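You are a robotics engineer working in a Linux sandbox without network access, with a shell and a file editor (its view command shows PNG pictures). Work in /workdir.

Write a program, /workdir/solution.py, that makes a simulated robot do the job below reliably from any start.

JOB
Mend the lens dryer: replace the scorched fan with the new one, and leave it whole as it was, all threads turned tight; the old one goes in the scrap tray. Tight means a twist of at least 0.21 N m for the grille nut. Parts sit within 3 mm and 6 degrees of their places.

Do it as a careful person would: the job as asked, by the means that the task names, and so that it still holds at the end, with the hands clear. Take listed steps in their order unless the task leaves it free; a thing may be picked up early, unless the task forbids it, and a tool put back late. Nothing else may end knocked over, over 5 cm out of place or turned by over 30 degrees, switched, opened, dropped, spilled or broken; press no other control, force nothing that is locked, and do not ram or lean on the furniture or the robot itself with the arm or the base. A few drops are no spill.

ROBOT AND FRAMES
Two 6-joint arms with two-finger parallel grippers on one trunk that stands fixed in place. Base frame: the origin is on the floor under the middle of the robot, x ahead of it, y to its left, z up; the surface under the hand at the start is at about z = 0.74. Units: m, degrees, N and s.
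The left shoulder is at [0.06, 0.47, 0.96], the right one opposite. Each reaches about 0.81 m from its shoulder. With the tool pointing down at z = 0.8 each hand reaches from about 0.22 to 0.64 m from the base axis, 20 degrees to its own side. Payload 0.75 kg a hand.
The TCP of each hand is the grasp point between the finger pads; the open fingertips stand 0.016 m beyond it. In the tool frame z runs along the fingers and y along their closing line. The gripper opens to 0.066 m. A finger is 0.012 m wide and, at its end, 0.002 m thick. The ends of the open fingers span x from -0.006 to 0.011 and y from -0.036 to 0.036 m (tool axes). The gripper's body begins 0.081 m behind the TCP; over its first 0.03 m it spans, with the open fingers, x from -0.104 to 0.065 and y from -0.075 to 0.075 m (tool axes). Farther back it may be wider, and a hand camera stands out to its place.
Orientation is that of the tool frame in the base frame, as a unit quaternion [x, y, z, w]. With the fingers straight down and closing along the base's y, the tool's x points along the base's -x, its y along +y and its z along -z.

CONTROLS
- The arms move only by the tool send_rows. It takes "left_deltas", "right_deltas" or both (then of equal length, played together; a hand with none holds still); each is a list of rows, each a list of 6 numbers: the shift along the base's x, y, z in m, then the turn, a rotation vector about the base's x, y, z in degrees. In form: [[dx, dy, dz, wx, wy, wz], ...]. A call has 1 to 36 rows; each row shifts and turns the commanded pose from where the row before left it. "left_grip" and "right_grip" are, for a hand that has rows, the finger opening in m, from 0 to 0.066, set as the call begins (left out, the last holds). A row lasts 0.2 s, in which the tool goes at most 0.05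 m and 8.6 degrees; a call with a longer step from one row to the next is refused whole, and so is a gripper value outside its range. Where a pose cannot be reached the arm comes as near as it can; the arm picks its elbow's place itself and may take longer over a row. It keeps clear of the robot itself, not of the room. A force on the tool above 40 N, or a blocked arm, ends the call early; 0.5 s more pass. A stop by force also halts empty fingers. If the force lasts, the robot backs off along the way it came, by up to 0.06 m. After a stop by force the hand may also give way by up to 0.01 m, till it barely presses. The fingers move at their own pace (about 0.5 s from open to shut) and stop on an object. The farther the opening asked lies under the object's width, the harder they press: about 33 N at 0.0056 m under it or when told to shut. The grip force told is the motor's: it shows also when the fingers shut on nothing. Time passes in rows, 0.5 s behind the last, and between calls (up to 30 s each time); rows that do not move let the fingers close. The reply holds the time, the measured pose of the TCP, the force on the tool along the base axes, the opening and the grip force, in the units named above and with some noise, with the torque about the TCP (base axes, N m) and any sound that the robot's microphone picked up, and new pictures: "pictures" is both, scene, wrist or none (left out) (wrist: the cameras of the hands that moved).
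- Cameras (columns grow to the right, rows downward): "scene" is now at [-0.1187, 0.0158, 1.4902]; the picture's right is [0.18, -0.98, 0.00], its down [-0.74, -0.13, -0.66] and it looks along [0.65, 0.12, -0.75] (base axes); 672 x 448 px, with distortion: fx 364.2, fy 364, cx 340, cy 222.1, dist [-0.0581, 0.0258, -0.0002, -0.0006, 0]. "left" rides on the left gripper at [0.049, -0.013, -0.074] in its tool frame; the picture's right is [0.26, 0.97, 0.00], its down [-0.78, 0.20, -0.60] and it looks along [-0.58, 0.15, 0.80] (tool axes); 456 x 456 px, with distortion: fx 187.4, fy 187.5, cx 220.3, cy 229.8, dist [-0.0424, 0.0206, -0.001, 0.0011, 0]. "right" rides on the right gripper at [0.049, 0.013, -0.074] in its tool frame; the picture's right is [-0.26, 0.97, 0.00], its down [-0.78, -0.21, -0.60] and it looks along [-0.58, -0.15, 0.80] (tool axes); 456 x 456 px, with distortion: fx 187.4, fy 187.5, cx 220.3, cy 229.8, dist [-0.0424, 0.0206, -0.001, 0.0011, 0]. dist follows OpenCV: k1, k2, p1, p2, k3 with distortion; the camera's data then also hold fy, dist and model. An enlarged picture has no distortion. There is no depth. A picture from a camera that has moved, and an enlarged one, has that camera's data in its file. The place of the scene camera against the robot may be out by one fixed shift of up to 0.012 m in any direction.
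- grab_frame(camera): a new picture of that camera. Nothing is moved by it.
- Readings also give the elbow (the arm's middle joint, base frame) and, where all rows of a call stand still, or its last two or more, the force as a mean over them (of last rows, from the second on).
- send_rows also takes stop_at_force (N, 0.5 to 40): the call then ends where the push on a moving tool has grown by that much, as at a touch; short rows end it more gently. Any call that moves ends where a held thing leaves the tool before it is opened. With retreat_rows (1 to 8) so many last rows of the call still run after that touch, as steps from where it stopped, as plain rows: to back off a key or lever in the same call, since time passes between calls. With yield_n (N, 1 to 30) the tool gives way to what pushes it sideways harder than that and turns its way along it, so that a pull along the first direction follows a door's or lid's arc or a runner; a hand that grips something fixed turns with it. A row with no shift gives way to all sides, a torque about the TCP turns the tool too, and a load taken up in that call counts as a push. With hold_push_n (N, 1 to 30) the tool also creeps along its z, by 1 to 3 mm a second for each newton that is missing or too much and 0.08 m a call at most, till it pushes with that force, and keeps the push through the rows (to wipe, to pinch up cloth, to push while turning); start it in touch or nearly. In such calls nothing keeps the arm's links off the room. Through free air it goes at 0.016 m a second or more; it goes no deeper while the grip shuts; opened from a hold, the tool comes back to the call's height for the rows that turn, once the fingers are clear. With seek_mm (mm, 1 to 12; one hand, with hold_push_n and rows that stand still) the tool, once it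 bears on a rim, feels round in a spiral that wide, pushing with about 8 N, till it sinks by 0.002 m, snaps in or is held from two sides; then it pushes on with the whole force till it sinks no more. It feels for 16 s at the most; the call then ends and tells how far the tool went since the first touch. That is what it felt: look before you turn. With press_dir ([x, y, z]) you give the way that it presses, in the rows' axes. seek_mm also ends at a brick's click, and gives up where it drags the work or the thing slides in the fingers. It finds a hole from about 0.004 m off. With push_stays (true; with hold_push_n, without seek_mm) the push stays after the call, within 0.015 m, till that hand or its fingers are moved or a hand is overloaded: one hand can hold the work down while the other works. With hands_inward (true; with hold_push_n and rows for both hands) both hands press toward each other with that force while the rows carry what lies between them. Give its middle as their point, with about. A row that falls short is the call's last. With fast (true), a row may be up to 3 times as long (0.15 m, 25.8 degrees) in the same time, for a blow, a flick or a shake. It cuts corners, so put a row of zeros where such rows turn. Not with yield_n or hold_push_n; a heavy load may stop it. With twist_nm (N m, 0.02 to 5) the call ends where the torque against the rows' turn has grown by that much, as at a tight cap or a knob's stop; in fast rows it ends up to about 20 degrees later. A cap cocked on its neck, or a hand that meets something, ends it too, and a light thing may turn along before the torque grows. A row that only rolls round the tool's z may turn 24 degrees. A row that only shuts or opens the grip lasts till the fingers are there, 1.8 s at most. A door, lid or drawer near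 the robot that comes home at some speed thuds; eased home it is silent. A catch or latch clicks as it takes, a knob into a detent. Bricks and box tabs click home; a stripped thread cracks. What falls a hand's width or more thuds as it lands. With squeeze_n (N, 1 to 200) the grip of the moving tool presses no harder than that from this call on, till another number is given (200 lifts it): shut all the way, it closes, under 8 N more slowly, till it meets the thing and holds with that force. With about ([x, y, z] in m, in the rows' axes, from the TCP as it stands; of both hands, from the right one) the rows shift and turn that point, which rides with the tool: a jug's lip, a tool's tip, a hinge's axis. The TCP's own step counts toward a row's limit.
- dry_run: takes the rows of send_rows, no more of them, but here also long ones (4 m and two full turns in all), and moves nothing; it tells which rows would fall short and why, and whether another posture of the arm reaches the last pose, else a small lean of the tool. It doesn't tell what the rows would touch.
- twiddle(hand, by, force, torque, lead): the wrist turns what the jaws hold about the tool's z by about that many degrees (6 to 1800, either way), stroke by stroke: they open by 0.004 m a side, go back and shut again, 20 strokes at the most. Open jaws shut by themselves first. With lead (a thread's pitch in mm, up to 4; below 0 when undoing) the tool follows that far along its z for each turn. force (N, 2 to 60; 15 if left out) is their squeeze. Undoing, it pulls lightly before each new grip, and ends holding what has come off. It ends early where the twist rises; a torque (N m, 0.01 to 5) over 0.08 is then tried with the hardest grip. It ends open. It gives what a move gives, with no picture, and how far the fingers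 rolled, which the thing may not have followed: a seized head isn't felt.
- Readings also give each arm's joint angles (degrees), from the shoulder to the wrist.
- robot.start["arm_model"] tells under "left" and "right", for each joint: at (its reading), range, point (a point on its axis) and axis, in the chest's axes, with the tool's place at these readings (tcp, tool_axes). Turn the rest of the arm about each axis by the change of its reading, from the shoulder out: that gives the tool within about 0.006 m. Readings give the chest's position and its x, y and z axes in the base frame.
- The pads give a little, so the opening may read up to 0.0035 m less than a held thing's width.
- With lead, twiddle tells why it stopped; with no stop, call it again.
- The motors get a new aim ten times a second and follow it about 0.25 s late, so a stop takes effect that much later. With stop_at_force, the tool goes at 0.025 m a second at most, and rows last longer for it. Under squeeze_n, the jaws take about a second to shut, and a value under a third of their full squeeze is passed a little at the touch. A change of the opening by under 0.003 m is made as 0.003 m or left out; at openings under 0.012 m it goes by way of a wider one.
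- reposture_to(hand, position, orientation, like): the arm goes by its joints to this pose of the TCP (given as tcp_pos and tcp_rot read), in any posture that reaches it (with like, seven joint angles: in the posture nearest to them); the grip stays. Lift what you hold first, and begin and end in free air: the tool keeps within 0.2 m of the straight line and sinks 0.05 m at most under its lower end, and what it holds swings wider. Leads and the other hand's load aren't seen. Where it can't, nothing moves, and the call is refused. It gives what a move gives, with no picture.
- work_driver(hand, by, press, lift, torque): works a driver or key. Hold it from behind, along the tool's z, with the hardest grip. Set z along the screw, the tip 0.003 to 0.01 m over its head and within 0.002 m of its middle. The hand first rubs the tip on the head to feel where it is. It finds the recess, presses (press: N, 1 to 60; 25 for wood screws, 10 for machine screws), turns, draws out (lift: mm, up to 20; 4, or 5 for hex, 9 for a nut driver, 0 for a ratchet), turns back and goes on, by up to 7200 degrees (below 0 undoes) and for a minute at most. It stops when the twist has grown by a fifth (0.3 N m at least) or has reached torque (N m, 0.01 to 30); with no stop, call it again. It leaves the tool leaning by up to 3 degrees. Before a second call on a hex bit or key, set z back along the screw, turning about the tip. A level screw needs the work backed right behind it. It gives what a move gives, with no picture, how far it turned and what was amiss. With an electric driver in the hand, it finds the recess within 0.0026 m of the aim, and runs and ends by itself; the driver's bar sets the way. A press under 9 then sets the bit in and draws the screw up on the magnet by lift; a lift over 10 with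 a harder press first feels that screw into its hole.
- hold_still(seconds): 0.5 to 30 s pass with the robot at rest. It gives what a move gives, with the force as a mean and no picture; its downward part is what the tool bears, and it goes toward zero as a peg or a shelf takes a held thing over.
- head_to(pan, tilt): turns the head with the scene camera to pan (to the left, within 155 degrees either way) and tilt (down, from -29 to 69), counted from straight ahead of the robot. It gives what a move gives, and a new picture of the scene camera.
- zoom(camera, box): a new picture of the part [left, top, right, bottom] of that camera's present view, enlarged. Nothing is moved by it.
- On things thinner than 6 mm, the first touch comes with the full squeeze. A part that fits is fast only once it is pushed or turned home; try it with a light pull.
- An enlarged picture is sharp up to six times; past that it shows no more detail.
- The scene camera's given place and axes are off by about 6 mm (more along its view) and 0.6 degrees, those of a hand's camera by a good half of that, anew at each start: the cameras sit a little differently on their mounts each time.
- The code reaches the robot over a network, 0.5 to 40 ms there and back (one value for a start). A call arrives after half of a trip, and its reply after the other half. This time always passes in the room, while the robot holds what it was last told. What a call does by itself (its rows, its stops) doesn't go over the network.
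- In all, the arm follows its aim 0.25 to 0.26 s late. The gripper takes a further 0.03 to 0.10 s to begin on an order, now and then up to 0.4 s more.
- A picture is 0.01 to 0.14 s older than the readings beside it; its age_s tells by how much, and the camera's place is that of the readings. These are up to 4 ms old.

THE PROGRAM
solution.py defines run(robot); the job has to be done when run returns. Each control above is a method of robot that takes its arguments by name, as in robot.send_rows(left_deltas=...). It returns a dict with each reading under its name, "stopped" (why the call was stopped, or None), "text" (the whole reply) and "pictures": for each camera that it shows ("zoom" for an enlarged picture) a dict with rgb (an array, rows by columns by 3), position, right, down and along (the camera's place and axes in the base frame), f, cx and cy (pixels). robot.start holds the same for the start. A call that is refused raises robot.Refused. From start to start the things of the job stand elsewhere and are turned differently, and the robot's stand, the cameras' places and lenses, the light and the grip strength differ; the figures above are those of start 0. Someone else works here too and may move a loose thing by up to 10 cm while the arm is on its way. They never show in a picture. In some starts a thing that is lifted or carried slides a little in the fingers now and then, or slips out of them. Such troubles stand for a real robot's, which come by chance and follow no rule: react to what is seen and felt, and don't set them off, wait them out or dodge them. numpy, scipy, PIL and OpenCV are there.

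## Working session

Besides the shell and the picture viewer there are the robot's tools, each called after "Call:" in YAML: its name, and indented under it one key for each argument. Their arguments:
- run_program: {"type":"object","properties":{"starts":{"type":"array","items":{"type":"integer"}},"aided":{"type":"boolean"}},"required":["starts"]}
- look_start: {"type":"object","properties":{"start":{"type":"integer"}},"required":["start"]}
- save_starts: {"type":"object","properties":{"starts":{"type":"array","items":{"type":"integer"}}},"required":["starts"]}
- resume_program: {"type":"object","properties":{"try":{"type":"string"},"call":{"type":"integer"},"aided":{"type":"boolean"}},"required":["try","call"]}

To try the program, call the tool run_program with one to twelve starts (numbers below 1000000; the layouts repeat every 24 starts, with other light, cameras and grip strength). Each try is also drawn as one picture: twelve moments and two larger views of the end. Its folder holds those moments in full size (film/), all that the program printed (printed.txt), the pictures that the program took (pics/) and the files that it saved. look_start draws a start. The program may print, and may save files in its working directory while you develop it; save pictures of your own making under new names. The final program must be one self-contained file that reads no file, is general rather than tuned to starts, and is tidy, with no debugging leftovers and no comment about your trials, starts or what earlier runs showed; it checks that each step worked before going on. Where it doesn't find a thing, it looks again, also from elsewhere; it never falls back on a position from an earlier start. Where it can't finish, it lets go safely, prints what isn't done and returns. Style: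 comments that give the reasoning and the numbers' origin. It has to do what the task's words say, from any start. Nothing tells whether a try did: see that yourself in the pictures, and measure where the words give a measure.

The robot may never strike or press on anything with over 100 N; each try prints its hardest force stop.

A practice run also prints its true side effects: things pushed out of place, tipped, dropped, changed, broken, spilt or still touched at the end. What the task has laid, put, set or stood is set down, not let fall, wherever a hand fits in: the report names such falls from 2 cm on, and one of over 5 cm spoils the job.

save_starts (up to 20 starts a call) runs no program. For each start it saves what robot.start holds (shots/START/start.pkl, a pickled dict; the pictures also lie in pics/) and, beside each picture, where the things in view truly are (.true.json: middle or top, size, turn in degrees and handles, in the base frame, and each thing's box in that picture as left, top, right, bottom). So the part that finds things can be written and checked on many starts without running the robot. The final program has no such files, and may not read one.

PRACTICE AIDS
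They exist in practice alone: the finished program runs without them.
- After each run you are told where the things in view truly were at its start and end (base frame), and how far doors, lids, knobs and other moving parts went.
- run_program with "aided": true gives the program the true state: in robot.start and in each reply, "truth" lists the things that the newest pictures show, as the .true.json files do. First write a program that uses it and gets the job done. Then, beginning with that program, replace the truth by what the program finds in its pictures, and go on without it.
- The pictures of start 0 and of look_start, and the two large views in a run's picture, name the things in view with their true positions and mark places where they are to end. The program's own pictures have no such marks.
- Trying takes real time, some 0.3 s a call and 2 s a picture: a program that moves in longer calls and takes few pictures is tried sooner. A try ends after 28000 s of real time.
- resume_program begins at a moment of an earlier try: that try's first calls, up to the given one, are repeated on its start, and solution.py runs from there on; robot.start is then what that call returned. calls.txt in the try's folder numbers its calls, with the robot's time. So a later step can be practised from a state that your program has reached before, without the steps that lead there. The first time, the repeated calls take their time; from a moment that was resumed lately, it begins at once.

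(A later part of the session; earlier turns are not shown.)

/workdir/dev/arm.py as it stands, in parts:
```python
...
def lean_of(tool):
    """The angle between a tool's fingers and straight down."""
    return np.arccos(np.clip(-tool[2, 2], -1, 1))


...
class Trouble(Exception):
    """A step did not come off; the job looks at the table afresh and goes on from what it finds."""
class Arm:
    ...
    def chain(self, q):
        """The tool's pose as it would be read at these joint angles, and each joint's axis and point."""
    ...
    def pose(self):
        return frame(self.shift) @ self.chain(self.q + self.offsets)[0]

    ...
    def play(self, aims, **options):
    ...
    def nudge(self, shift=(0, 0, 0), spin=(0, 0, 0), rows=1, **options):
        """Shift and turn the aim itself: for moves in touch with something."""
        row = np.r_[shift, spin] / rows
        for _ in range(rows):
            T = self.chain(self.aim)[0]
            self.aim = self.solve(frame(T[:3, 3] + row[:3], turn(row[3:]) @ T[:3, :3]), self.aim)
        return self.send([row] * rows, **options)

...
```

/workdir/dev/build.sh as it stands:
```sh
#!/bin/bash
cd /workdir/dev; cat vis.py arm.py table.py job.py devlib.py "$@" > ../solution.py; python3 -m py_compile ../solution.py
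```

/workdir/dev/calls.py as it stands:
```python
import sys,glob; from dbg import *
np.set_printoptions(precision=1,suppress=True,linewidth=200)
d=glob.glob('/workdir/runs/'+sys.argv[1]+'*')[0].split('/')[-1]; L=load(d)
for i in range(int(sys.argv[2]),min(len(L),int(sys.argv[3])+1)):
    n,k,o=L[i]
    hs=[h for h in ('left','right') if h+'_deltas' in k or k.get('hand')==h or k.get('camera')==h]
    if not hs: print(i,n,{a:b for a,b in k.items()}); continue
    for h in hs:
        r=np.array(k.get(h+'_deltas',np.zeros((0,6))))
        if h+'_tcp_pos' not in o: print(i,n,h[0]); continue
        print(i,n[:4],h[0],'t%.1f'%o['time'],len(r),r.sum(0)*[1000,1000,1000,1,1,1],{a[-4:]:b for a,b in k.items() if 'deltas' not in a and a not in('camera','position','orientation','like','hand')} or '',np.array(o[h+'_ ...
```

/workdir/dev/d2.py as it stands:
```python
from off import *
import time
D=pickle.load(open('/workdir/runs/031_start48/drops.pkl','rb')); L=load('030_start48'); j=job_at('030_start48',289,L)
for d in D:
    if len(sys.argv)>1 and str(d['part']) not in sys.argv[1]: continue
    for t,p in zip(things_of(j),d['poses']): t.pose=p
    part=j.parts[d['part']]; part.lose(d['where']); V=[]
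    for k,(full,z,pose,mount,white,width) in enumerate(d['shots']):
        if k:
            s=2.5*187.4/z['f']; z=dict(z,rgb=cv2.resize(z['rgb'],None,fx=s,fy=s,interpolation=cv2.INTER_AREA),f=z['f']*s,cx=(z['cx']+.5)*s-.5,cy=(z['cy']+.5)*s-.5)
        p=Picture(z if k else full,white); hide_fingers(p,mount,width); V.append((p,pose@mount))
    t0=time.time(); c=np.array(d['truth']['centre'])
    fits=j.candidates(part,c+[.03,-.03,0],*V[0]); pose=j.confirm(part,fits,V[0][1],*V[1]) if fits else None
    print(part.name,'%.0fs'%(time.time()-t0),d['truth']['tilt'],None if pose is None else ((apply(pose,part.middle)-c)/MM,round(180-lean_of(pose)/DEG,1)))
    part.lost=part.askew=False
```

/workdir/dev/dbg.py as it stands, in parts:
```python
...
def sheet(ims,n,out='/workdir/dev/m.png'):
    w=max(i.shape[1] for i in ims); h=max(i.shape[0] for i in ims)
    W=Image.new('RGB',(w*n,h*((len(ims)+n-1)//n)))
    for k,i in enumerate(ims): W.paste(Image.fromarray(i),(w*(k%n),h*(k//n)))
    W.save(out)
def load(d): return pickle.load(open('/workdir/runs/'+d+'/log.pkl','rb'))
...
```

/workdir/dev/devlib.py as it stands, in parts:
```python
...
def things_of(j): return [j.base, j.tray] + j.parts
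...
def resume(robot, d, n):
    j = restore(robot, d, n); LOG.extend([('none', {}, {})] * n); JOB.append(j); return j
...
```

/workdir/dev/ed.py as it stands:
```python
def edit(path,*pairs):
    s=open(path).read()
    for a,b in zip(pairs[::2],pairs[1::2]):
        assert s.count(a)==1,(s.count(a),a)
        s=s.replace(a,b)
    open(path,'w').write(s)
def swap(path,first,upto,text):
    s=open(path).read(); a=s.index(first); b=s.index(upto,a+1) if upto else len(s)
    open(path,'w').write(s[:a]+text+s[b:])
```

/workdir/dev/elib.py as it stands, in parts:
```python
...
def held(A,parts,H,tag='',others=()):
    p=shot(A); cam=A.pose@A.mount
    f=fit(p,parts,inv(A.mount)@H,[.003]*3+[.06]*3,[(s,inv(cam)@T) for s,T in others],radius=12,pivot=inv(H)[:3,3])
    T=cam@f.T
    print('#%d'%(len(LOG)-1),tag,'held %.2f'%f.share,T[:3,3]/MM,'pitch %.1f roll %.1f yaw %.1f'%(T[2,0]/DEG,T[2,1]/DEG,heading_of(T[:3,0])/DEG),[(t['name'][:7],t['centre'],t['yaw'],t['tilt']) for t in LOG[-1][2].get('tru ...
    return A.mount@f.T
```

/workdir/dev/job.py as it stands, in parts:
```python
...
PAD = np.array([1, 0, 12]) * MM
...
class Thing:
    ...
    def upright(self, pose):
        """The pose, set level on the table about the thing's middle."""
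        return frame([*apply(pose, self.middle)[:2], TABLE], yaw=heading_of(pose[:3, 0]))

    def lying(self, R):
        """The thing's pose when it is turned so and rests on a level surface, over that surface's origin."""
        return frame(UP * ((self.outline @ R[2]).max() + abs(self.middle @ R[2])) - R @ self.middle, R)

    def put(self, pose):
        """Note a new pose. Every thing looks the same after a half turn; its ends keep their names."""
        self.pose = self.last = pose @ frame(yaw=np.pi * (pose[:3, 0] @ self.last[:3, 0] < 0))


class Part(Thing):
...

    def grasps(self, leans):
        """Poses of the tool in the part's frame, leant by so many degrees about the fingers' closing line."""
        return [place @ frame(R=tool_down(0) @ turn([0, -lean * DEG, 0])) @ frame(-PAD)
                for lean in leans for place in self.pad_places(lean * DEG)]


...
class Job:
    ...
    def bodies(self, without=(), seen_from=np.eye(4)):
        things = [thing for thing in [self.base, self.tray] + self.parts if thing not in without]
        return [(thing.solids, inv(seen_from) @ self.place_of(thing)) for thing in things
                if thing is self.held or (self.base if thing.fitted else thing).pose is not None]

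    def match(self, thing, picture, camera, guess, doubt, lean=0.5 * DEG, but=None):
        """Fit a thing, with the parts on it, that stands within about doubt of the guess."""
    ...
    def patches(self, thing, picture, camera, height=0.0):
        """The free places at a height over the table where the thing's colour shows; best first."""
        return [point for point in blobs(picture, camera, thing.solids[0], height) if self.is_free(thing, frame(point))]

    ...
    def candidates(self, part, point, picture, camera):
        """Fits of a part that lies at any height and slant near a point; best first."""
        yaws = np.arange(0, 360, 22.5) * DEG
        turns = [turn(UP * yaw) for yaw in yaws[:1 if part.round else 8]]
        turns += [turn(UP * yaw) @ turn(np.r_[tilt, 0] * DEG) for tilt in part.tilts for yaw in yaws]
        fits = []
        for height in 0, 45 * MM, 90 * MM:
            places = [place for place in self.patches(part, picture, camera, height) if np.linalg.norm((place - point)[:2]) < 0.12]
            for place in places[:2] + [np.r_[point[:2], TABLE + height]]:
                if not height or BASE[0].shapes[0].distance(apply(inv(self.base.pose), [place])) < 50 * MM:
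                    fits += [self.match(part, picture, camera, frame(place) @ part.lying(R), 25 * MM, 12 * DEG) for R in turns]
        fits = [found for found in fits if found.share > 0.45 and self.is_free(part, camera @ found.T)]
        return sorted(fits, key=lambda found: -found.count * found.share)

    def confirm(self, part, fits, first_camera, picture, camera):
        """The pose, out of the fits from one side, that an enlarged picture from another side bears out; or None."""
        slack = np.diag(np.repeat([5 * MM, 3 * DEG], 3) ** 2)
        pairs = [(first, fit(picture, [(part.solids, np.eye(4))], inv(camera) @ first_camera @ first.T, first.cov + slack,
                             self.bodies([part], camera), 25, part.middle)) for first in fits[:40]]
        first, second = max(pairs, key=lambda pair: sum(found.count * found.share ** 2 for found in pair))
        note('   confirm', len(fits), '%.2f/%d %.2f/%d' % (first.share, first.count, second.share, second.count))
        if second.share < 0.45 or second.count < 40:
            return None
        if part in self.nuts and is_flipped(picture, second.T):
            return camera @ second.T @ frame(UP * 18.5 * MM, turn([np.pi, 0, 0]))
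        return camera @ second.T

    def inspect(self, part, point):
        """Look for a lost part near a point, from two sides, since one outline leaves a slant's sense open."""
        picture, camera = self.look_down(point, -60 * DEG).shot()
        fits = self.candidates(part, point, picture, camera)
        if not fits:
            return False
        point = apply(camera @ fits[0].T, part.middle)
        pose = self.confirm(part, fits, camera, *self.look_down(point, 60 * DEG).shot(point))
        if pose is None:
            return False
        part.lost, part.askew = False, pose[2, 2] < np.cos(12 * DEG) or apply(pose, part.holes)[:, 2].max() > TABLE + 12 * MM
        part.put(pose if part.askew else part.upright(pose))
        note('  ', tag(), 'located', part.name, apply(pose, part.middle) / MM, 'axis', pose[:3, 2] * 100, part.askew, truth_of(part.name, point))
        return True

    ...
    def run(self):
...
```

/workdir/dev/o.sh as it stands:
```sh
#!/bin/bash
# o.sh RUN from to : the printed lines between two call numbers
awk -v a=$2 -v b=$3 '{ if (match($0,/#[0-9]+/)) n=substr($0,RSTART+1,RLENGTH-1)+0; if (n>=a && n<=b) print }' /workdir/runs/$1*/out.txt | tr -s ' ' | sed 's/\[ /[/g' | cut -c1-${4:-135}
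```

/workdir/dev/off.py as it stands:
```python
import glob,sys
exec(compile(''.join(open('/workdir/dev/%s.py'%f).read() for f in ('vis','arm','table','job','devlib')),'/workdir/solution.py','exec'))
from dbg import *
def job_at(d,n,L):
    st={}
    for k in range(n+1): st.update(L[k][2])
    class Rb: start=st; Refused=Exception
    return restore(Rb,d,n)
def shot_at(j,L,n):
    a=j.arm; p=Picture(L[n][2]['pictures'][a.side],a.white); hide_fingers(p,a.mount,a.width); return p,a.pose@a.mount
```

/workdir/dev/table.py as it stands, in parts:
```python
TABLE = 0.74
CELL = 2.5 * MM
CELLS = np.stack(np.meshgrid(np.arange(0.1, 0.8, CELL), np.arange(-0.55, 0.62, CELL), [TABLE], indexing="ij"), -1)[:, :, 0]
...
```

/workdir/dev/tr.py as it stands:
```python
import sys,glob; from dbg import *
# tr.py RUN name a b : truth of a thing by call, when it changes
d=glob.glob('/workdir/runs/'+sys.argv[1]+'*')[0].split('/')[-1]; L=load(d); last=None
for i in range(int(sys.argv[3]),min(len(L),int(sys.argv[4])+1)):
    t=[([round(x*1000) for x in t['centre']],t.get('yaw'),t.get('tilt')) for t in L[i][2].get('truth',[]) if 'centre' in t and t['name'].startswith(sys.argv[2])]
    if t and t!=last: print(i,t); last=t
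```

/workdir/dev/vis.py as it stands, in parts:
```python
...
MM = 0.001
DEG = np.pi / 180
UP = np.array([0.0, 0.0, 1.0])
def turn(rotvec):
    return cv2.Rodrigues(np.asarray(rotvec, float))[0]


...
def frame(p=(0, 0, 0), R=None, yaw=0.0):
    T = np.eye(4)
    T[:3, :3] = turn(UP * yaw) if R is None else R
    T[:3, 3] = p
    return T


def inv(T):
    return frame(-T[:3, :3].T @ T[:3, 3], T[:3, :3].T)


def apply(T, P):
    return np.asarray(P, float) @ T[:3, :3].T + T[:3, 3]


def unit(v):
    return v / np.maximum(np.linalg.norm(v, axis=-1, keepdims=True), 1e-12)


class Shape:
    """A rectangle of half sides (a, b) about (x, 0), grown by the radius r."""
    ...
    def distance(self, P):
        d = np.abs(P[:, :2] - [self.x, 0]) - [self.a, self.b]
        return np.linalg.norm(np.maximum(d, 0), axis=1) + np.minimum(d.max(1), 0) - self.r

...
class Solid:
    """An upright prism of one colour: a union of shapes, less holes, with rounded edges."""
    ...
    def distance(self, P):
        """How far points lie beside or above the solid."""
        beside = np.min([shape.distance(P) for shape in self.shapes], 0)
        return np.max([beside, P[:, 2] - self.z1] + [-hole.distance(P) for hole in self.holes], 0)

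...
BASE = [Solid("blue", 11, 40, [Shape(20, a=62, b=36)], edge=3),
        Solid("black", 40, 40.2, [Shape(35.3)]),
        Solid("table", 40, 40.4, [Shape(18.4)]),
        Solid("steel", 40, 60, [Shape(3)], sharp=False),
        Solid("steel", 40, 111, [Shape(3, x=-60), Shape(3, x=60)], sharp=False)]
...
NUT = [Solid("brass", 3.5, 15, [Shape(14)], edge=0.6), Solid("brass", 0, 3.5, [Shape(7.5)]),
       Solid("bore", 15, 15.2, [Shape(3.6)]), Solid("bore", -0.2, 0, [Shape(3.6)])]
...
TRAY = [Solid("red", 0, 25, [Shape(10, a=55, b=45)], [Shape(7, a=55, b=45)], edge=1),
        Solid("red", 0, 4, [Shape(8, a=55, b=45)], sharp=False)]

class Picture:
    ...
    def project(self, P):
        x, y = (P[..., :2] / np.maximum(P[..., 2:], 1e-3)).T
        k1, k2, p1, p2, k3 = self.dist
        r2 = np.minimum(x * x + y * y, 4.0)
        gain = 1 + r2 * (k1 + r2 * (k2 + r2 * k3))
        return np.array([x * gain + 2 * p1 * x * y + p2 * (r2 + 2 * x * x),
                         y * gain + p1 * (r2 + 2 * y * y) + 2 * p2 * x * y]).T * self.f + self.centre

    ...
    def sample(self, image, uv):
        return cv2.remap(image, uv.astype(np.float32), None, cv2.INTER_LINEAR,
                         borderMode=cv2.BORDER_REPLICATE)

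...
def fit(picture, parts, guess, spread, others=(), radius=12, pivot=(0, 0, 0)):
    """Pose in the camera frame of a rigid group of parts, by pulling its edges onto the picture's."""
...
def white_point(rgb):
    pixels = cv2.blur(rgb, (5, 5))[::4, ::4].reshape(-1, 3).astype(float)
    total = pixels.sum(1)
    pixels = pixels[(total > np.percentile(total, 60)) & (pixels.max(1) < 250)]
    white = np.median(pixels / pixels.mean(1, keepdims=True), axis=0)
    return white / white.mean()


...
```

View /workdir/dev/m.png

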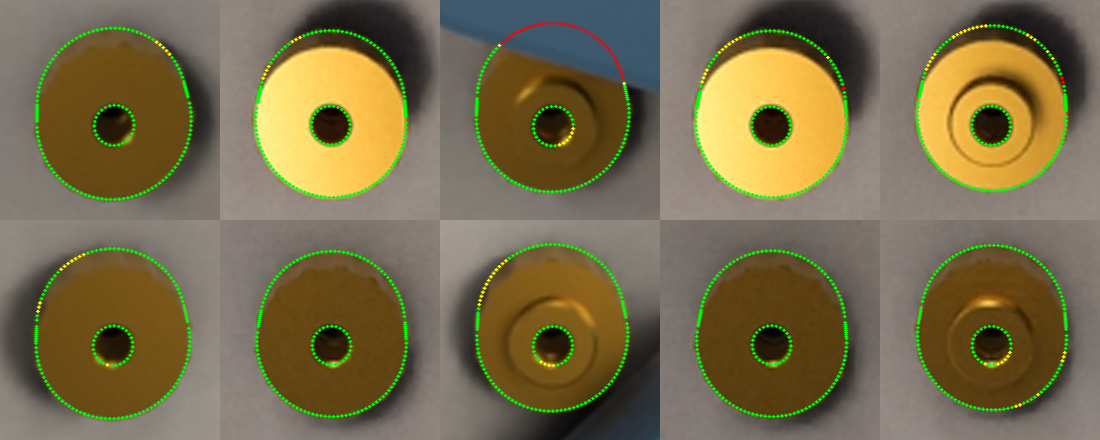

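```bash
cd /workdir/dev; python3 - <<'E'
from ed import *
edit('job.py','''        for height in 0, 45 * MM, 90 * MM:
''','''        for height, lean in (0, 1.5 * DEG), (35 * MM, 12 * DEG), (90 * MM, 12 * DEG):
''','''                if not height or BASE[0].shapes[0].distance(apply(inv(self.base.pose), [place])) < 50 * MM:
                    fits += [self.match(part, picture, camera, frame(place) @ part.lying(R), 25 * MM, 12 * DEG) for R in turns]
''','''                fits += [self.match(part, picture, camera, frame(place) @ part.lying(R), 25 * MM, lean) for R in turns]
''','for first in fits[:40]]','for first in fits]')
E
python3 d2.py > /tmp/d2.txt &
cat > d4.py <<'E'
from off import *
import re
for d in ('030_start48','030_start26'):
  L=load(d); j=job_at(d,8,L); S=pickle.load(open('/workdir/runs/%s/snap.pkl'%d,'rb')); T=things_of(j)
  for line in open('/workdir/runs/%s/out.txt'%d):
    m=re.match(r'\s+#(\d+) (held) ([a-z ]+nut) ',line)
    if not m: continue
    n=int(m[1]); s=pickle.loads(S[n])
    for arm,x in zip(j.arms,s['arms']): arm.__dict__.update(x)
    for t,x in zip(T,s['things']): t.__dict__.update(x)
    j.__dict__.update(s['rest']); j.arm=j.arms[s['arm']]; j.held=T[s['held']]
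    p,cam=shot_at(j,L,n)
    a,b=[j.arm.mount@fit(p,[(sol,np.eye(4))],inv(j.arm.mount)@j.hold,[2*MM]*3+[2*DEG]*3,j.bodies([j.held],cam),12,apply(inv(j.hold),PAD)).T for sol in (NUT[:2],NUT)]
    print(n,(b-a)[:3,3]/MM,(b-a)[:2,2]/DEG,end='; ')
E
python3 d4.py; wait; echo; grep -v -E 'confirm|facing' /tmp/d2.txt | sed 's/np.float64//;s/array//'
```

```text
91 [-0.1 -0.0  0.2] [ 0.5 -0.1]; 93 [-0.1  0.0  0.1] [ 0.5 -0.4]; 182 [-0.0  0.1  0.0] [0.1 0.4]; 184 [-0.0 -0.0  0.0] [0.2 0.0]; 458 [-0.0 -0.0  0.1] [0.4 0.1]; 460 [-0.1  0.0  0.1] [0.4 0.1]; 462 [-0.1 -0.0  0.1] [0.4 0.3]; 468 [-0.0  0.0  0.0] [-0.1  0.1]; 538 [ 0.0 -0.1 -0.1] [ 0.1 -0.1]; 540 [ 0.0 -0.0 -0.0] [-0.0 -0.3]; 542 [-0.0 -0.0  0.0] [ 0.0 -0.3]; 554 [-0.0  0.0  0.1] [0.2 0.0]; 81 [-0.1 -0.0  0.1] [1.0 0.0]; 83 [-0.1 -0.0  0.1] [0.4 0.2]; 167 [-0.1  0.0  0.1] [ 0.5 -0.2]; 169 [-0.0 -0.0  0.0] [ 0.3 -0.6]; 
first grille nut 20s 0 (([ 1.2, -0.0,  2.3]), (0.9))
second grille nut 19s 0 (([0.9, 2.3, 4.2]), (0.7))
new fan 12s 0 (([ 3.4,  0.3, -0.1]), (1.5))
top grille 38s 0 (([ 0.4,  1.0, -1.3]), (0.5))
heater plate 31s 0 (([ 2.1, -0.8, -0.7]), (2.7))
fan shroud 28s 0 (([ 0.1,  0.5, -0.6]), (0.5))
scorched fan 13s 0 (([-0.5,  1.5,  3.0]), (1.4))
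first grille nut 22s 180 (([ 2.0, -0.0,  2.4]), (178.1))
second grille nut 20s 0 (([0.7, 1.8, 3.7]), (0.8))
new fan 14s 0 (([ 3.7,  0.3, -0.4]), (1.4))
top grille 23s 0 (([ 1.0,  0.5, -1.1]), (0.2))
heater plate 27s 0 (([ 1.5, -0.3, -0.8]), (2.6))
second grille nut 14s 180 (([-0.0,  2.3,  5.0]), (167.9))
new fan 11s 0 (([ 2.8,  0.9, -0.4]), (1.4))
top grille 20s 0 (([ 1.5,  1.4, -0.9]), (0.1))
heater plate 26s 0 (([ 1.6, -0.8, -0.9]), (3.4))
```

```bash
cd /workdir/dev; python3 - <<'E'
from ed import *
edit('job.py','''        part.lost, part.askew = False, pose[2, 2] < np.cos(12 * DEG) or apply(pose, part.holes)[:, 2].max() > TABLE + 12 * MM
        part.put(pose if part.askew else part.upright(pose))
''','''        part.turn_out(pose)
''','''    def grasps(self, leans):''','''    def turn_out(self, pose):
        """Note where the lost part was found. If that is nearly flat on the table, or on edge, it is just so."""
        slant = np.pi - lean_of(pose)
        rest = np.round(slant / (90 * DEG)) * 90 * DEG
        R = turn(unit(np.cross(UP, pose[:3, 2])) * (rest - slant)) @ pose[:3, :3]
        place = frame(self.upright(pose)[:3, 3]) @ self.lying(R)
        rests = np.abs(apply(place - pose, self.outline)).max() < 10 * MM
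        self.lost, self.askew = False, rest > 0 or not rests
        self.put(place if rests else pose)

    def grasps(self, leans):''')
E
cat > r.py <<'E'
def show(*a): pass
def note_rel(*a): pass
def dropper(j, plan, rng):
    """open the fingers on the way to the dryer, as often as the plan says for each part"""
    hover = j.hover
    def faulty(arm, tool, thing, **o):
        if j.held and thing is j.base and plan.get(j.held.name, 0) > 0:
            plan[j.held.name] -= 1; play = arm.play
            def cut(aims, **o):
                d = np.array([np.linalg.norm((arm.chain(a)[0] - arm.chain(aims[-1])[0])[:2, 3]) for a in aims])
                k = max(int(np.argmax(d < rng.uniform(0.01, 0.07))), 2)
                play(aims[:k]); play(aims[k:k + 1] or aims[-1:], grip=0.066)
            arm.play = cut
            try: hover(arm, tool, None)
            finally: del arm.play
            arm.nudge(grip=0); raise Trouble('DROPPED')
        return hover(arm, tool, thing, **o)
    return faulty
_d = dumps
def dumps():
    try: return _d()
    except Exception: return None
def main(robot):
    j = resume(robot, '030_start48', 289); rng = np.random.default_rng(SEED)
    faulty = dropper(j, PLAN, rng); Job.hover = lambda s, *a, **k: faulty(*a, **k)
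    def screw_down(s, nut): nut.snug, nut.twist = True, 1
    Job.screw_down = screw_down
    j.run()
SEED = 1; PLAN = {'new fan': 1, 'fan shroud': 1, 'heater plate': 1, 'top grille': 1, 'first grille nut': 2, 'second grille nut': 2}
E
./build.sh r.py
```

```text
(no output)
```

Call:
resume_program:
  try: "030_start48"
  call: 289
  aided: true

```text
start 48: the program ran to its end; ended at 666 s after 80 calls; force stops 0; side effects: none; picture: runs/032_start48/film.png
truly, at the start (base frame, m): dryer base middle [0.358, -0.028, 0.795], turned -138.0 degrees; new fan middle [0.529, 0.003, 0.752], turned -34.0 degrees; fan shroud middle [0.358, -0.028, 0.794], turned -138.0 degrees; heater plate middle [0.358, -0.028, 0.815], turned -138.0 degrees; top grille middle [0.358, -0.028, 0.83], turned -138.0 degrees; grille nut middle [0.403, 0.012, 0.845], turned -138.0 degrees; grille nut middle [0.313, -0.068, 0.845], turned -138.0 degrees; scrap top [0.547, 0.34, 0.744], turned -90.0 degrees; leaflet middle [0.73, -0.019, 0.873], turned -79.0 degrees
truly, at the end (base frame, m): dryer base middle [0.356, -0.022, 0.795], turned -132.0 degrees; new fan middle [0.529, 0.003, 0.752], turned -34.0 degrees; fan shroud middle [0.472, -0.28, 0.754], turned -132.0 degrees; heater plate middle [0.547, -0.12, 0.747], turned -132.0 degrees; top grille middle [0.339, -0.234, 0.747], turned -132.0 degrees; grille nut middle [0.317, 0.109, 0.747], turned 128.0 degrees; grille nut middle [0.437, -0.142, 0.747], turned 109.0 degrees; scorched fan middle [0.545, 0.339, 0.756], turned -43.0 degrees; scrap top [0.547, 0.34, 0.744], turned -90.0 degrees; yellow show sunglasses left temple middle [0.42, -0.671, 0.767], turned to -0.0 degrees (shut 88.0, open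 0.0); show sunglasses middle [0.347, -0.74, 0.762], turned -90.0 degrees; scrap tray middle [0.547, 0.34, 0.752], turned -90.0 degrees; yellow show sunglasses right temple middle [0.423, -0.809, 0.767], turned to 0.0 degrees (shut 88.0, open 0.0); season sign middle [0.542, -0.74, 0.767], turned -90.0 degrees; teal show sunglasses left temple middle [0.37, -0.846, 0.766], turned to -0.0 degrees (shut 88.0, open 0.0); small mirror middle [0.592, -0.739, 0.784], turned -90.0 degrees
truly, parts that move: yellow show sunglasses left temple turns from 88 (shut) to 0 (open) degrees: -0 at the start, -0 to -0 on the way, -0 at the end; yellow show sunglasses right temple turns from 88 (shut) to 0 (open) degrees: 0 at the start, 0 to 0 on the way, 0 at the end; teal show sunglasses left temple turns from 88 (shut) to 0 (open) degrees: -0 at the start, -0 to -0 on the way, -0 at the end
```

```bash
cd /workdir/dev; ./o.sh 032 0 9999 150 | grep -v -E 'see dryer|^find|held|TROUBLE' | head -90
```

```text
#302 STEP locate scorched fan t450
 confirm 94 1.00/132 0.98/129
 #307 located scorched fan [545.0 339.2 758.4] axis [0.9 -3.6 99.9] False true [545.0 339.0 756.0] y-43.0 t0
#307 STEP bring scorched fan t469
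 #309 see scorched fan 0.00/0 [545.0 339.2 -0.0] y-145.9 tilt [-0.0 0.0] true [545.0 339.0 756.0] y-43.0 t0
Looking afresh, since the scorched fan is not where it was.
#315 STEP locate scorched fan t482
 confirm 95 1.00/132 0.98/130
 #319 located scorched fan [545.0 339.3 758.6] axis [1.9 -1.6 100.0] False true [545.0 339.0 756.0] y-43.0 t0
#319 STEP bring scorched fan t503
 #321 see scorched fan 0.00/0 [545.0 339.3 -0.0] y168.8 tilt [-0.0 0.0] true [545.0 339.0 756.0] y-43.0 t0
Looking afresh, since the scorched fan is not where it was.
#327 STEP locate scorched fan t517
 confirm 96 1.00/132 0.98/129
 #331 located scorched fan [545.0 339.5 758.5] axis [1.9 -2.4 100.0] False true [545.0 339.0 756.0] y-43.0 t0
#331 STEP bring scorched fan t538
 #333 see scorched fan 0.00/0 [545.0 339.5 -0.0] y178.7 tilt [0.0 0.0] true [545.0 339.0 756.0] y-43.0 t0
Looking afresh, since the scorched fan is not where it was.
#339 STEP locate scorched fan t552
 confirm 97 1.00/132 0.97/128
 #343 located scorched fan [544.6 339.6 758.7] axis [0.6 -1.3 100.0] False true [545.0 339.0 756.0] y-43.0 t0
#343 STEP bring scorched fan t576
 #345 see scorched fan 0.00/0 [544.6 339.6 -0.0] y179.6 tilt [-0.0 0.0] true [545.0 339.0 756.0] y-43.0 t0
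Looking afresh, since the scorched fan is not where it was.
#351 STEP locate scorched fan t591
 confirm 96 1.00/132 0.98/130
 #355 located scorched fan [544.9 339.5 758.7] axis [2.4 -0.8 100.0] False true [545.0 339.0 756.0] y-43.0 t0
#355 STEP bring scorched fan t616
 #357 see scorched fan 0.00/0 [544.9 339.5 -0.0] y-124.0 tilt [-0.0 0.0] true [545.0 339.0 756.0] y-43.0 t0
Looking afresh, since the scorched fan is not where it was.
#363 STEP locate scorched fan t631
 confirm 97 1.00/132 0.98/129
 #367 located scorched fan [544.5 339.4 758.2] axis [0.9 -2.0 100.0] False true [545.0 339.0 756.0] y-43.0 t0
#367 STEP bring scorched fan t655
#368 END t664 False
```

```bash
cd /workdir/dev; python3 - <<'E'
from ed import *
edit('vis.py','Solid("red", 0, 4, [Shape(8','Solid("red", 0, 0.2, [Shape(8')
edit('r.py',"rng = np.random.default_rng(SEED)","rng = np.random.default_rng(SEED); j.scrapped = True")
E
./build.sh r.py
```

```text
(no output)
```

Call:
resume_program:
  try: "030_start48"
  call: 289
  aided: true

```text
start 48: the program ran to its end; ended at 769 s after 139 calls; force stops 0; side effects: none; picture: runs/033_start48/film.png
truly, at the start (base frame, m): dryer base middle [0.358, -0.028, 0.795], turned -138.0 degrees; new fan middle [0.529, 0.003, 0.752], turned -34.0 degrees; fan shroud middle [0.358, -0.028, 0.794], turned -138.0 degrees; heater plate middle [0.358, -0.028, 0.815], turned -138.0 degrees; top grille middle [0.358, -0.028, 0.83], turned -138.0 degrees; grille nut middle [0.403, 0.012, 0.845], turned -138.0 degrees; grille nut middle [0.313, -0.068, 0.845], turned -138.0 degrees; scrap top [0.547, 0.34, 0.744], turned -90.0 degrees; leaflet middle [0.73, -0.019, 0.873], turned -79.0 degrees
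truly, at the end (base frame, m): dryer base middle [0.356, -0.022, 0.795], turned -132.0 degrees; new fan middle [0.518, 0.03, 0.752], turned -36.0 degrees; fan shroud middle [0.472, -0.28, 0.754], turned -132.0 degrees; heater plate middle [0.547, -0.12, 0.747], turned -132.0 degrees; top grille middle [0.339, -0.234, 0.747], turned -132.0 degrees; grille nut middle [0.317, 0.109, 0.747], turned 128.0 degrees; grille nut middle [0.437, -0.142, 0.747], turned 109.0 degrees; scorched fan middle [0.545, 0.339, 0.756], turned -43.0 degrees; scrap top [0.547, 0.34, 0.744], turned -90.0 degrees; yellow show sunglasses left temple middle [0.42, -0.671, 0.767], turned to -0.0 degrees (shut 88.0, open 0.0); show sunglasses middle [0.347, -0.74, 0.762], turned -90.0 degrees; scrap tray middle [0.547, 0.34, 0.752], turned -90.0 degrees; yellow show sunglasses right temple middle [0.423, -0.809, 0.767], turned to 0.0 degrees (shut 88.0, open 0.0); season sign middle [0.542, -0.74, 0.767], turned -90.0 degrees; teal show sunglasses left temple middle [0.37, -0.846, 0.766], turned to -0.0 degrees (shut 88.0, open 0.0); small mirror middle [0.592, -0.739, 0.784], turned -90.0 degrees
truly, parts that move: yellow show sunglasses left temple turns from 88 (shut) to 0 (open) degrees: -0 at the start, -0 to -0 on the way, -0 at the end; yellow show sunglasses right temple turns from 88 (shut) to 0 (open) degrees: 0 at the start, 0 to 0 on the way, 0 at the end; teal show sunglasses left temple turns from 88 (shut) to 0 (open) degrees: -0 at the start, -0 to -0 on the way, -0 at the end
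```

```bash
cd /workdir/dev; ./o.sh 033 0 9999 150 | grep -v -E 'see dryer|^find|held|TROUBLE' | head -90
```

```text
#291 STEP bring new fan t428
 #293 see new fan 0.98/130 [531.5 3.8 -1.1] y-25.6 tilt [0.2 -0.2] true [529.0 3.0 752.0] y-34.0 t0
 #295 see new fan 0.85/92 [531.6 3.3 -0.2] y-25.6 tilt [0.3 -0.2] true [529.0 3.0 752.0] y-34.0 t0
Looking afresh, since DROPPED.
#307 STEP locate new fan t456
 lift 0.00 cant 0.0 (0.00) [-0.0 -0.0] new fan
 confirm 22 0.95/63 0.43/57
 confirm 82 0.90/119 1.00/132
 #321 located new fan [519.4 31.5 775.0] axis [1.7 -1.8 100.0] True true [518.0 30.0 752.0] y-36.0 t180
#321 STEP pick_up new fan t505
 #324 see new fan 0.97/116 [519.2 30.9 21.8] y34.8 tilt [1.3 -1.3] true [518.0 30.0 752.0] y-36.0 t180
Looking afresh, since the fingers did not close on the new fan.
#335 STEP locate new fan t528
 confirm 85 0.89/117 1.00/132
 #339 located new fan [519.2 31.6 773.7] axis [1.5 -2.0 100.0] True true [518.0 30.0 752.0] y-36.0 t180
#339 STEP pick_up new fan t550
 #342 see new fan 0.98/118 [519.1 30.6 22.2] y-5.1 tilt [1.1 -1.4] true [518.0 30.0 752.0] y-36.0 t180
Looking afresh, since the fingers did not close on the new fan.
#354 STEP locate new fan t575
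 confirm 82 0.88/116 1.00/132
 #358 located new fan [518.8 32.2 774.0] axis [1.6 -2.1 100.0] True true [518.0 30.0 752.0] y-36.0 t180
#358 STEP pick_up new fan t596
 #361 see new fan 0.97/116 [519.2 30.6 22.1] y15.4 tilt [1.2 -1.4] true [518.0 30.0 752.0] y-36.0 t180
Looking afresh, since the fingers did not close on the new fan.
#370 STEP locate new fan t618
 confirm 82 0.89/117 1.00/132
 #374 located new fan [519.0 31.6 773.6] axis [1.5 -2.4 100.0] True true [518.0 30.0 752.0] y-36.0 t180
#374 STEP pick_up new fan t640
 #377 see new fan 0.96/114 [518.7 30.7 21.8] y-0.7 tilt [1.3 -1.6] true [518.0 30.0 752.0] y-36.0 t180
Looking afresh, since the fingers did not close on the new fan.
#387 STEP locate new fan t664
 confirm 81 0.92/121 0.99/131
 #391 located new fan [519.1 31.3 773.6] axis [2.6 -2.0 99.9] True true [518.0 30.0 752.0] y-36.0 t180
#391 STEP pick_up new fan t687
 #394 see new fan 0.96/101 [518.5 31.5 20.1] y-13.2 tilt [1.6 -1.5] true [518.0 30.0 752.0] y-36.0 t180
Looking afresh, since the fingers did not close on the new fan.
#410 STEP locate new fan t716
 confirm 84 0.88/116 1.00/132
 #414 located new fan [519.0 30.9 774.8] axis [1.4 -2.1 100.0] True true [518.0 30.0 752.0] y-36.0 t180
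#414 STEP pick_up new fan t740
 #417 see new fan 0.97/116 [519.2 30.7 22.3] y0.1 tilt [1.1 -1.3] true [518.0 30.0 752.0] y-36.0 t180
Looking afresh, since the fingers did not close on the new fan.
#427 STEP locate new fan t764
#427 END t764 False
```

```bash
cd /workdir/dev; python3 - <<'E'
from dbg import *
L=load('033_start48'); D=pickle.load(open('/workdir/runs/031_start48/drops.pkl','rb'))
ims=[L[321][2]['pictures']['zoom']['rgb'][100:356,100:356]]+[L[324][2]['pictures'][k]['rgb'][60:316,100:356] for k in L[324][2]['pictures']]
ims+=[d['shots'][0][1]['rgb'][100:356,100:356] for d in D if d['part']==1][:1]+[L[295][2]['pictures'][k]['rgb'][60:316,100:356] for k in L[295][2]['pictures']]
sheet(ims,4)
E
```

```text
(no output)
```

View /workdir/dev/m.png

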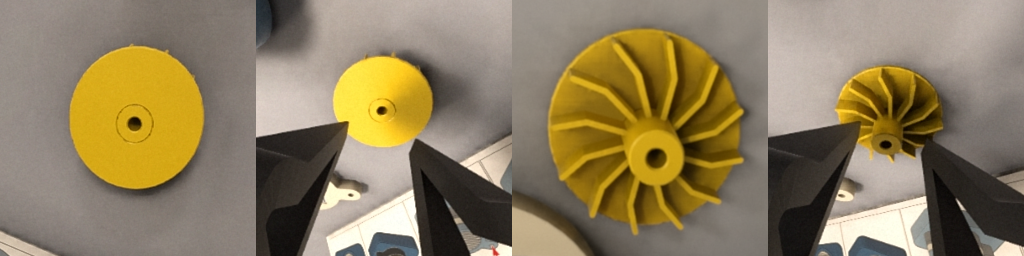

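```bash
cd /workdir/dev; sed -i "s/'new fan': 1, //" r.py; ./build.sh r.py
```

```text
(no output)
```

Call:
resume_program:
  try: "030_start48"
  call: 289
  aided: true

```text
start 48: the program ran to its end; ended at 878 s after 248 calls; force stops 0; side effects: none; picture: runs/034_start48/film.png
truly, at the start (base frame, m): dryer base middle [0.358, -0.028, 0.795], turned -138.0 degrees; new fan middle [0.529, 0.003, 0.752], turned -34.0 degrees; fan shroud middle [0.358, -0.028, 0.794], turned -138.0 degrees; heater plate middle [0.358, -0.028, 0.815], turned -138.0 degrees; top grille middle [0.358, -0.028, 0.83], turned -138.0 degrees; grille nut middle [0.403, 0.012, 0.845], turned -138.0 degrees; grille nut middle [0.313, -0.068, 0.845], turned -138.0 degrees; scrap top [0.547, 0.34, 0.744], turned -90.0 degrees; leaflet middle [0.73, -0.019, 0.873], turned -79.0 degrees
truly, at the end (base frame, m): dryer base middle [0.356, -0.022, 0.795], turned -132.0 degrees; new fan middle [0.356, -0.022, 0.794], turned -43.0 degrees; fan shroud middle [0.357, -0.022, 0.808], turned -132.0 degrees; heater plate middle [0.547, -0.121, 0.747], turned -132.0 degrees; top grille middle [0.339, -0.234, 0.747], turned -132.0 degrees; grille nut middle [0.317, 0.109, 0.747], turned 128.0 degrees; grille nut middle [0.438, -0.144, 0.747], turned 110.0 degrees; scorched fan middle [0.545, 0.339, 0.756], turned -43.0 degrees; scrap top [0.547, 0.34, 0.744], turned -90.0 degrees; yellow show sunglasses left temple middle [0.42, -0.671, 0.767], turned to -0.0 degrees (shut 88.0, open 0.0); show sunglasses middle [0.347, -0.74, 0.762], turned -90.0 degrees; scrap tray middle [0.547, 0.34, 0.752], turned -90.0 degrees; yellow show sunglasses right temple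 middle [0.423, -0.809, 0.767], turned to 0.0 degrees (shut 88.0, open 0.0); season sign middle [0.542, -0.74, 0.767], turned -90.0 degrees; teal show sunglasses left temple middle [0.37, -0.846, 0.766], turned to -0.0 degrees (shut 88.0, open 0.0)
truly, parts that move: yellow show sunglasses left temple turns from 88 (shut) to 0 (open) degrees: -0 at the start, -0 to -0 on the way, -0 at the end; yellow show sunglasses right temple turns from 88 (shut) to 0 (open) degrees: 0 at the start, 0 to 0 on the way, 0 at the end; teal show sunglasses left temple turns from 88 (shut) to 0 (open) degrees: -0 at the start, -0 to -0 on the way, -0 at the end
```

```bash
cd /workdir/dev; ./o.sh 034 0 9999 150 | grep -v -E 'see dryer|^find|held|TROUBLE' | head -90
```

```text
#291 STEP bring new fan t428
 #293 see new fan 0.98/130 [530.7 4.7 -2.0] y-25.8 tilt [0.2 -0.3] true [529.0 3.0 752.0] y-34.0 t0
 #295 see new fan 0.84/81 [531.8 3.4 0.2] y-25.8 tilt [0.5 -0.4] true [529.0 3.0 752.0] y-34.0 t0
Looking afresh, since the fingers did not close on the new fan.
#307 STEP locate new fan t455
 confirm 67 0.99/131 0.92/121
 #311 located new fan [549.0 4.7 751.5] axis [2.4 -2.1 99.9] False true [547.0 3.0 752.0] y-52.0 t0
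#311 STEP bring new fan t477
 #313 see new fan 0.96/127 [548.4 4.9 -1.6] y-63.6 tilt [0.3 -0.3] true [547.0 3.0 752.0] y-52.0 t0
 #315 see new fan 0.86/79 [549.3 3.5 -0.9] y-63.5 tilt [0.4 -0.5] true [547.0 3.0 752.0] y-52.0 t0
 lift -0.04 cant 0.0 (0.78) [-0.1 0.1] new fan
#358 STEP bring fan shroud t522
 #361 see fan shroud 1.00/213 [472.3 -279.4 -1.9] y48.4 tilt [0.0 0.1] true [472.0 -280.0 754.0] y-132.0 t0
 #363 see fan shroud 0.98/136 [472.3 -279.4 -0.6] y48.6 tilt [-0.1 0.1] true [472.0 -280.0 754.0] y-132.0 t0
Looking afresh, since DROPPED.
#383 STEP locate fan shroud t570
 lift -0.78 cant 0.6 (0.02) [-0.0 -0.0] fan shroud
 confirm 42 0.87/118 0.87/201
 #391 located fan shroud [460.0 -135.6 765.2] axis [17.6 6.6 98.2] True true [458.0 -136.0 765.0] y-124.0 t169
#391 STEP pick_up fan shroud t602
 #394 see fan shroud 0.92/118 [456.1 -136.9 12.1] y55.5 tilt [9.9 4.1] true [458.0 -136.0 765.0] y-124.0 t169
#400 STEP put_down fan shroud t614
 #412 see fan shroud 0.92/124 [480.5 -280.3 0.3] y55.6 tilt [0.1 0.1] true [481.0 -281.0 754.0] y-124.0 t180
#412 STEP bring fan shroud t632
 #414 see fan shroud 0.99/195 [481.9 -279.9 -1.5] y56.0 tilt [0.1 -0.1] true [481.0 -281.0 754.0] y-124.0 t180
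 #416 see fan shroud 0.90/114 [480.5 -280.2 0.3] y55.8 tilt [0.0 0.1] true [481.0 -281.0 754.0] y-124.0 t180
 lift 15.17 cant 0.6 (0.90) [0.5 -0.1] fan shroud
Looking afresh, since the fan shroud has not gone down to its place.
Looking afresh, since the dryer is nowhere to be seen.
Looking afresh, since the dryer is nowhere to be seen.
Looking afresh, since the dryer is nowhere to be seen.
Looking afresh, since the dryer is nowhere to be seen.
#533 STEP locate fan shroud t868
Looking afresh, since the dryer is not where it was.
#536 END t876 False
```

```bash
cd /workdir/dev; python3 calls.py 034 294 301 | cut -c1-170; python3 tr.py 034 'new fan' 294 303; python3 calls.py 034 316 321| cut -c1-170; ./o.sh 034 316 330 | grep held | head -2;  ./o.sh 034 440 460 | grep -E 'find|see dryer'; ./o.sh 034 533 536; python3 - <<'E'
from dbg import *
L=load('034_start48')
ims=[list(L[i][2]['pictures'].values())[0]['rgb'] for i in (295,535)]
k=[i for i in range(440,470) if L[i][0]=='head_to'][0]; ims.append(L[k][2]['pictures']['scene']['rgb'][:,100:556])
sheet(ims,3)
E
```

```text
294 send l t440.0 6 [   2.2   -3.6 -103.1    0.2    0.3   -3.6]  [524.   10.5 778.7] F [-9.5, 8.8, 1.8] T [0.01, -0.04, 0.06] w35.9 q6 9.9 
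295 grab_frame l
296 send l t441.3 3 [  5.3  -2.7 -19.8  -0.8  -0.5   0.4]  [530.6   4.3 769.7] F [-11.5, 10.9, 7.0] T [0.16, -0.07, 0.02] w35.7 q6 9.8 
297 send l t442.0 1 [-2.1  1.6 -1.   0.4  0.7  0.1]  [531.1   4.  769.7] F [-7.8, 6.4, 5.6] T [-0.06, -0.09, -0.05] w35.7 q6 9.8 
298 send l t442.7 1 [-2.6  1.9 -1.2  0.6  0.8 -0.1]  [529.7   5.6 769.5] F [-3.0, 3.0, 6.9] T [0.03, -0.23, -0.07] w35.7 q6 9.8 
299 send l t443.5 1 [-1.1  0.4 -0.4  0.2  0.3 -0.3]  [529.5   5.8 769.5] F [9.1, -9.3, 7.0] T [0.21, -0.11, 0.08] w35.7 q6 9.6 
300 send l t444.2 1 [ 2.4 -0.8  2.5 -0.3 -0.3  0.1]  [528.5   6.5 769.5] F [-8.8, 9.0, 5.9] T [0.02, -0.14, 0.05] w35.9 q6 9.5 
301 send l t445.2 1 [0. 0. 0. 0. 0. 0.] {'grip': 0.0} [530.6   7.6 769.6] F [-2.8, 3.5, 5.5] T [0.03, 0.01, -0.09] w0.0 q6 9.5 
294 [([529, 3, 752], -34.0, 0)]
296 [([537, -3, 752], -34.0, 0)]
297 [([537, -4, 753], -34.0, 0)]
298 [([536, -2, 753], -34.0, 0)]
299 [([535, -2, 753], -34.0, 0)]
300 [([534, -1, 753], -34.0, 0)]
301 [([542, -6, 753], -50.0, 0)]
303 [([548, 1, 753], -52.0, 0)]
316 send l t487.1 2 [ 6.8 -6.4 -0.6 -0.9 -1.3  0.3]  [544.8   9.8 776.6] F [-10.8, 12.2, 2.1] T [-0.04, 0.04, -0.08] w36.0 q6 -2.0 
317 send l t488.3 3 [-0.6 -5.  -5.1 -0.4  0.  -0.3]  [548.7   6.2 772. ] F [-12.2, 11.1, 1.9] T [-0.02, -0.02, -0.02] w36.0 q6 -1.9 
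318 send l t489.2 2 [-3.  -1.2  5.6  0.1 -0.1 -0.5]  [547.7   6.6 771.3] F [6.9, -5.6, -1.0] T [0.11, 0.06, 0.08] w36.0 q6 -2.0 
319 send l t490.0 1 [-1.9  0.4 -0.8  0.2  0.6 -0.1]  [546.2   6.2 770. ] F [1.7, -1.5, 1.4] T [-0.05, -0.07, 0.03] w36.1 q6 -2.2 
320 send l t490.7 1 [ 3.4  2.1 -2.1 -0.1 -0.1  0.3]  [545.5   6.8 770. ] F [-5.1, 4.6, 2.2] T [-0.02, -0.09, 0.08] w36.0 q6 -2.5 
321 send l t491.6 1 [0. 0. 0. 0. 0. 0.] {'grip': 0.0} [546.7   6.2 770.3] F [8.5, -7.7, 0.2] T [0.18, 0.1, 0.05] w16.8 q6 -2.5 
 #323 held new fan 0.85/73 pad at [-0.9 0.2 -0.8] [0.1 0.0 -0.1] org [10.7 0.1 30.1] ax [-24.4 0.0]
 #325 held new fan 0.87/75 pad at [0.2 0.1 -0.7] [0.6 0.2 -0.3] org [11.0 -0.0 29.3] ax [-24.6 0.7]
 #448 see dryer 0.90/141 [358.6 -20.8 -0.4] y48.3 tilt [0.1 0.0] true [356.0 -22.0 795.0] y-132.0 t0
find dryer None
find heater plate (184, 0.73, array([3.0, 0.7]))
find top grille (233, 1.0, array([-0.1, 0.1]))
find first grille nut (139, 0.83, array([-0.1, -0.0]))
find second grille nut (145, 0.87, array([-336.4, 152.6]))
find dryer None
find dryer None
find dryer None
find dryer None
find dryer None
find dryer None
#533 STEP locate fan shroud t868
 #535 see dryer 0.49/138 [358.2 -21.2 -0.8] y48.5 tilt [0.0 0.0] true [356.0 -22.0 795.0] y-132.0 t0
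#535 TROUBLE
Looking afresh, since the dryer is not where it was.
#536 END t876 False
```

View /workdir/dev/m.png

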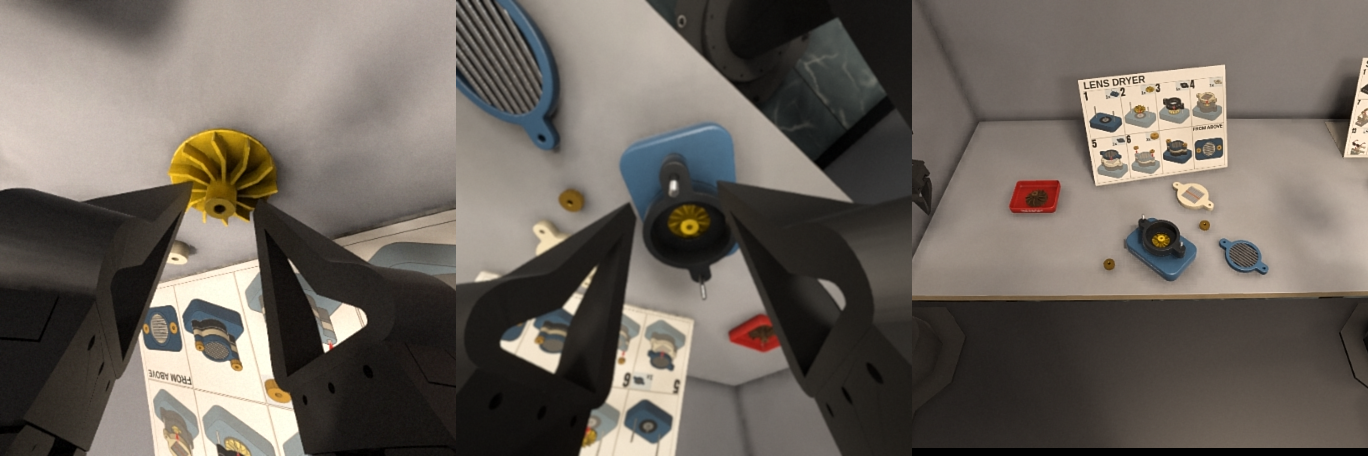

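```bash
cd /workdir/dev; grep -n -E 'find second|find first' ../runs/034*/out.txt | head -8; cat c4.py; python3 - <<'E'
from off import *
L=load('034_start48'); j=job_at('030_start48',289,load('030_start48'))
ims=[]
for k in [i for i in range(289,470) if L[i][0]=='head_to'][:2]:
    data=L[k][2]['pictures']['scene']; p=Picture(data,white_point(data['rgb'])); cam=p.told
    uv=p.project(apply(inv(cam),CELLS)); im=p.sample(p.rgb,uv).copy()
    im[np.abs(j.leeway)<=CELL*1.01]=(255,0,0); im[np.abs(j.room)<=CELL*1.01]=(0,255,0); ims.append(im[::-1,::-1])
    print(k,[ (x[:2]*1000).round() for x in j.patches(j.nuts[1],p,cam)[:5]])
sheet(ims,2)
E
```

```text
6:find first grille nut (144, 0.86, array([1.4, 2.7]))
7:find second grille nut (139, 0.83, array([-0.1, -2.4]))
17:find first grille nut (144, 0.86, array([-0.0,  0.0]))
18:find second grille nut (139, 0.84, array([ 0.0, -0.0]))
47:find first grille nut (139, 0.84, array([-122.0,  246.4]))
48:find second grille nut None
50:find second grille nut None
52:find second grille nut None
from off import *
# c4.py RUN... : redo the finding in each logged head picture, against the truth
ims=[]
for d in [x.split('/')[-1] for p in sys.argv[1:] for x in sorted(glob.glob('/workdir/runs/'+p+'*'))]:
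    L=load(d); last=None
    for n,(name,k,o) in enumerate(L):
        if name!='head_to' or k['pan']!=0: continue
        j=job_at(d,n,L); data=o['pictures']['scene']; p=Picture(data,white_point(data['rgb']))
        miss=[j.base,j.tray]+[q for q in j.parts if not q.fitted and q is not j.held and not (q is j.old and j.scrapped)]
        key=[t.name for t in miss]
        if key==last: continue
        last=key
        for t in miss: t.pose=None
        import off; off.note=lambda *a: res.append(a[2]); out=[]; fs=[]; bad=False; t0=time.time()
        for t in miss:
            res=[]; ok=j.find(t,p,p.told)
            ts=[np.array(x['centre'][:2]) for x in o.get('truth',[]) if 'centre' in x and x['name'].startswith(t.name.replace('first ','').replace('second ',''))]
            e=min([np.linalg.norm(c-t.pose[:2,3])/MM for c in ts]+[999]) if ok else -1
            out.append('%s %s e%d'%(t.name[-6:].strip(),res[-1] and '%d/%.2f'%res[-1],e)); bad|=not 0<=e<30
            if ok: fs.append(j.match(t,p,p.told,t.pose,5*MM))
        print(d,n,'; '.join(out),'%.0fs'%(time.time()-t0))
        if bad:
            im=draw(p,fs,2)
            for c in CELLS[np.abs(j.leeway)<=CELL][::3]:
                u,v=2*p.project(apply(inv(p.told),c[None]))[0]; cv2.circle(im,(int(u),int(v)),1,(255,0,255))
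            ims.append(im[100:740,200:1100])
if ims: sheet(ims[:4],2)
291 [array([318.0, 107.0]), array([545.0,  15.0]), array([505.0,  15.0]), array([ 230.0, -410.0]), array([223.0, 575.0])]
307 [array([318.0, 107.0]), array([563.0,  15.0]), array([520.0,  -0.0]), array([ 230.0, -410.0]), array([223.0, 455.0])]
```

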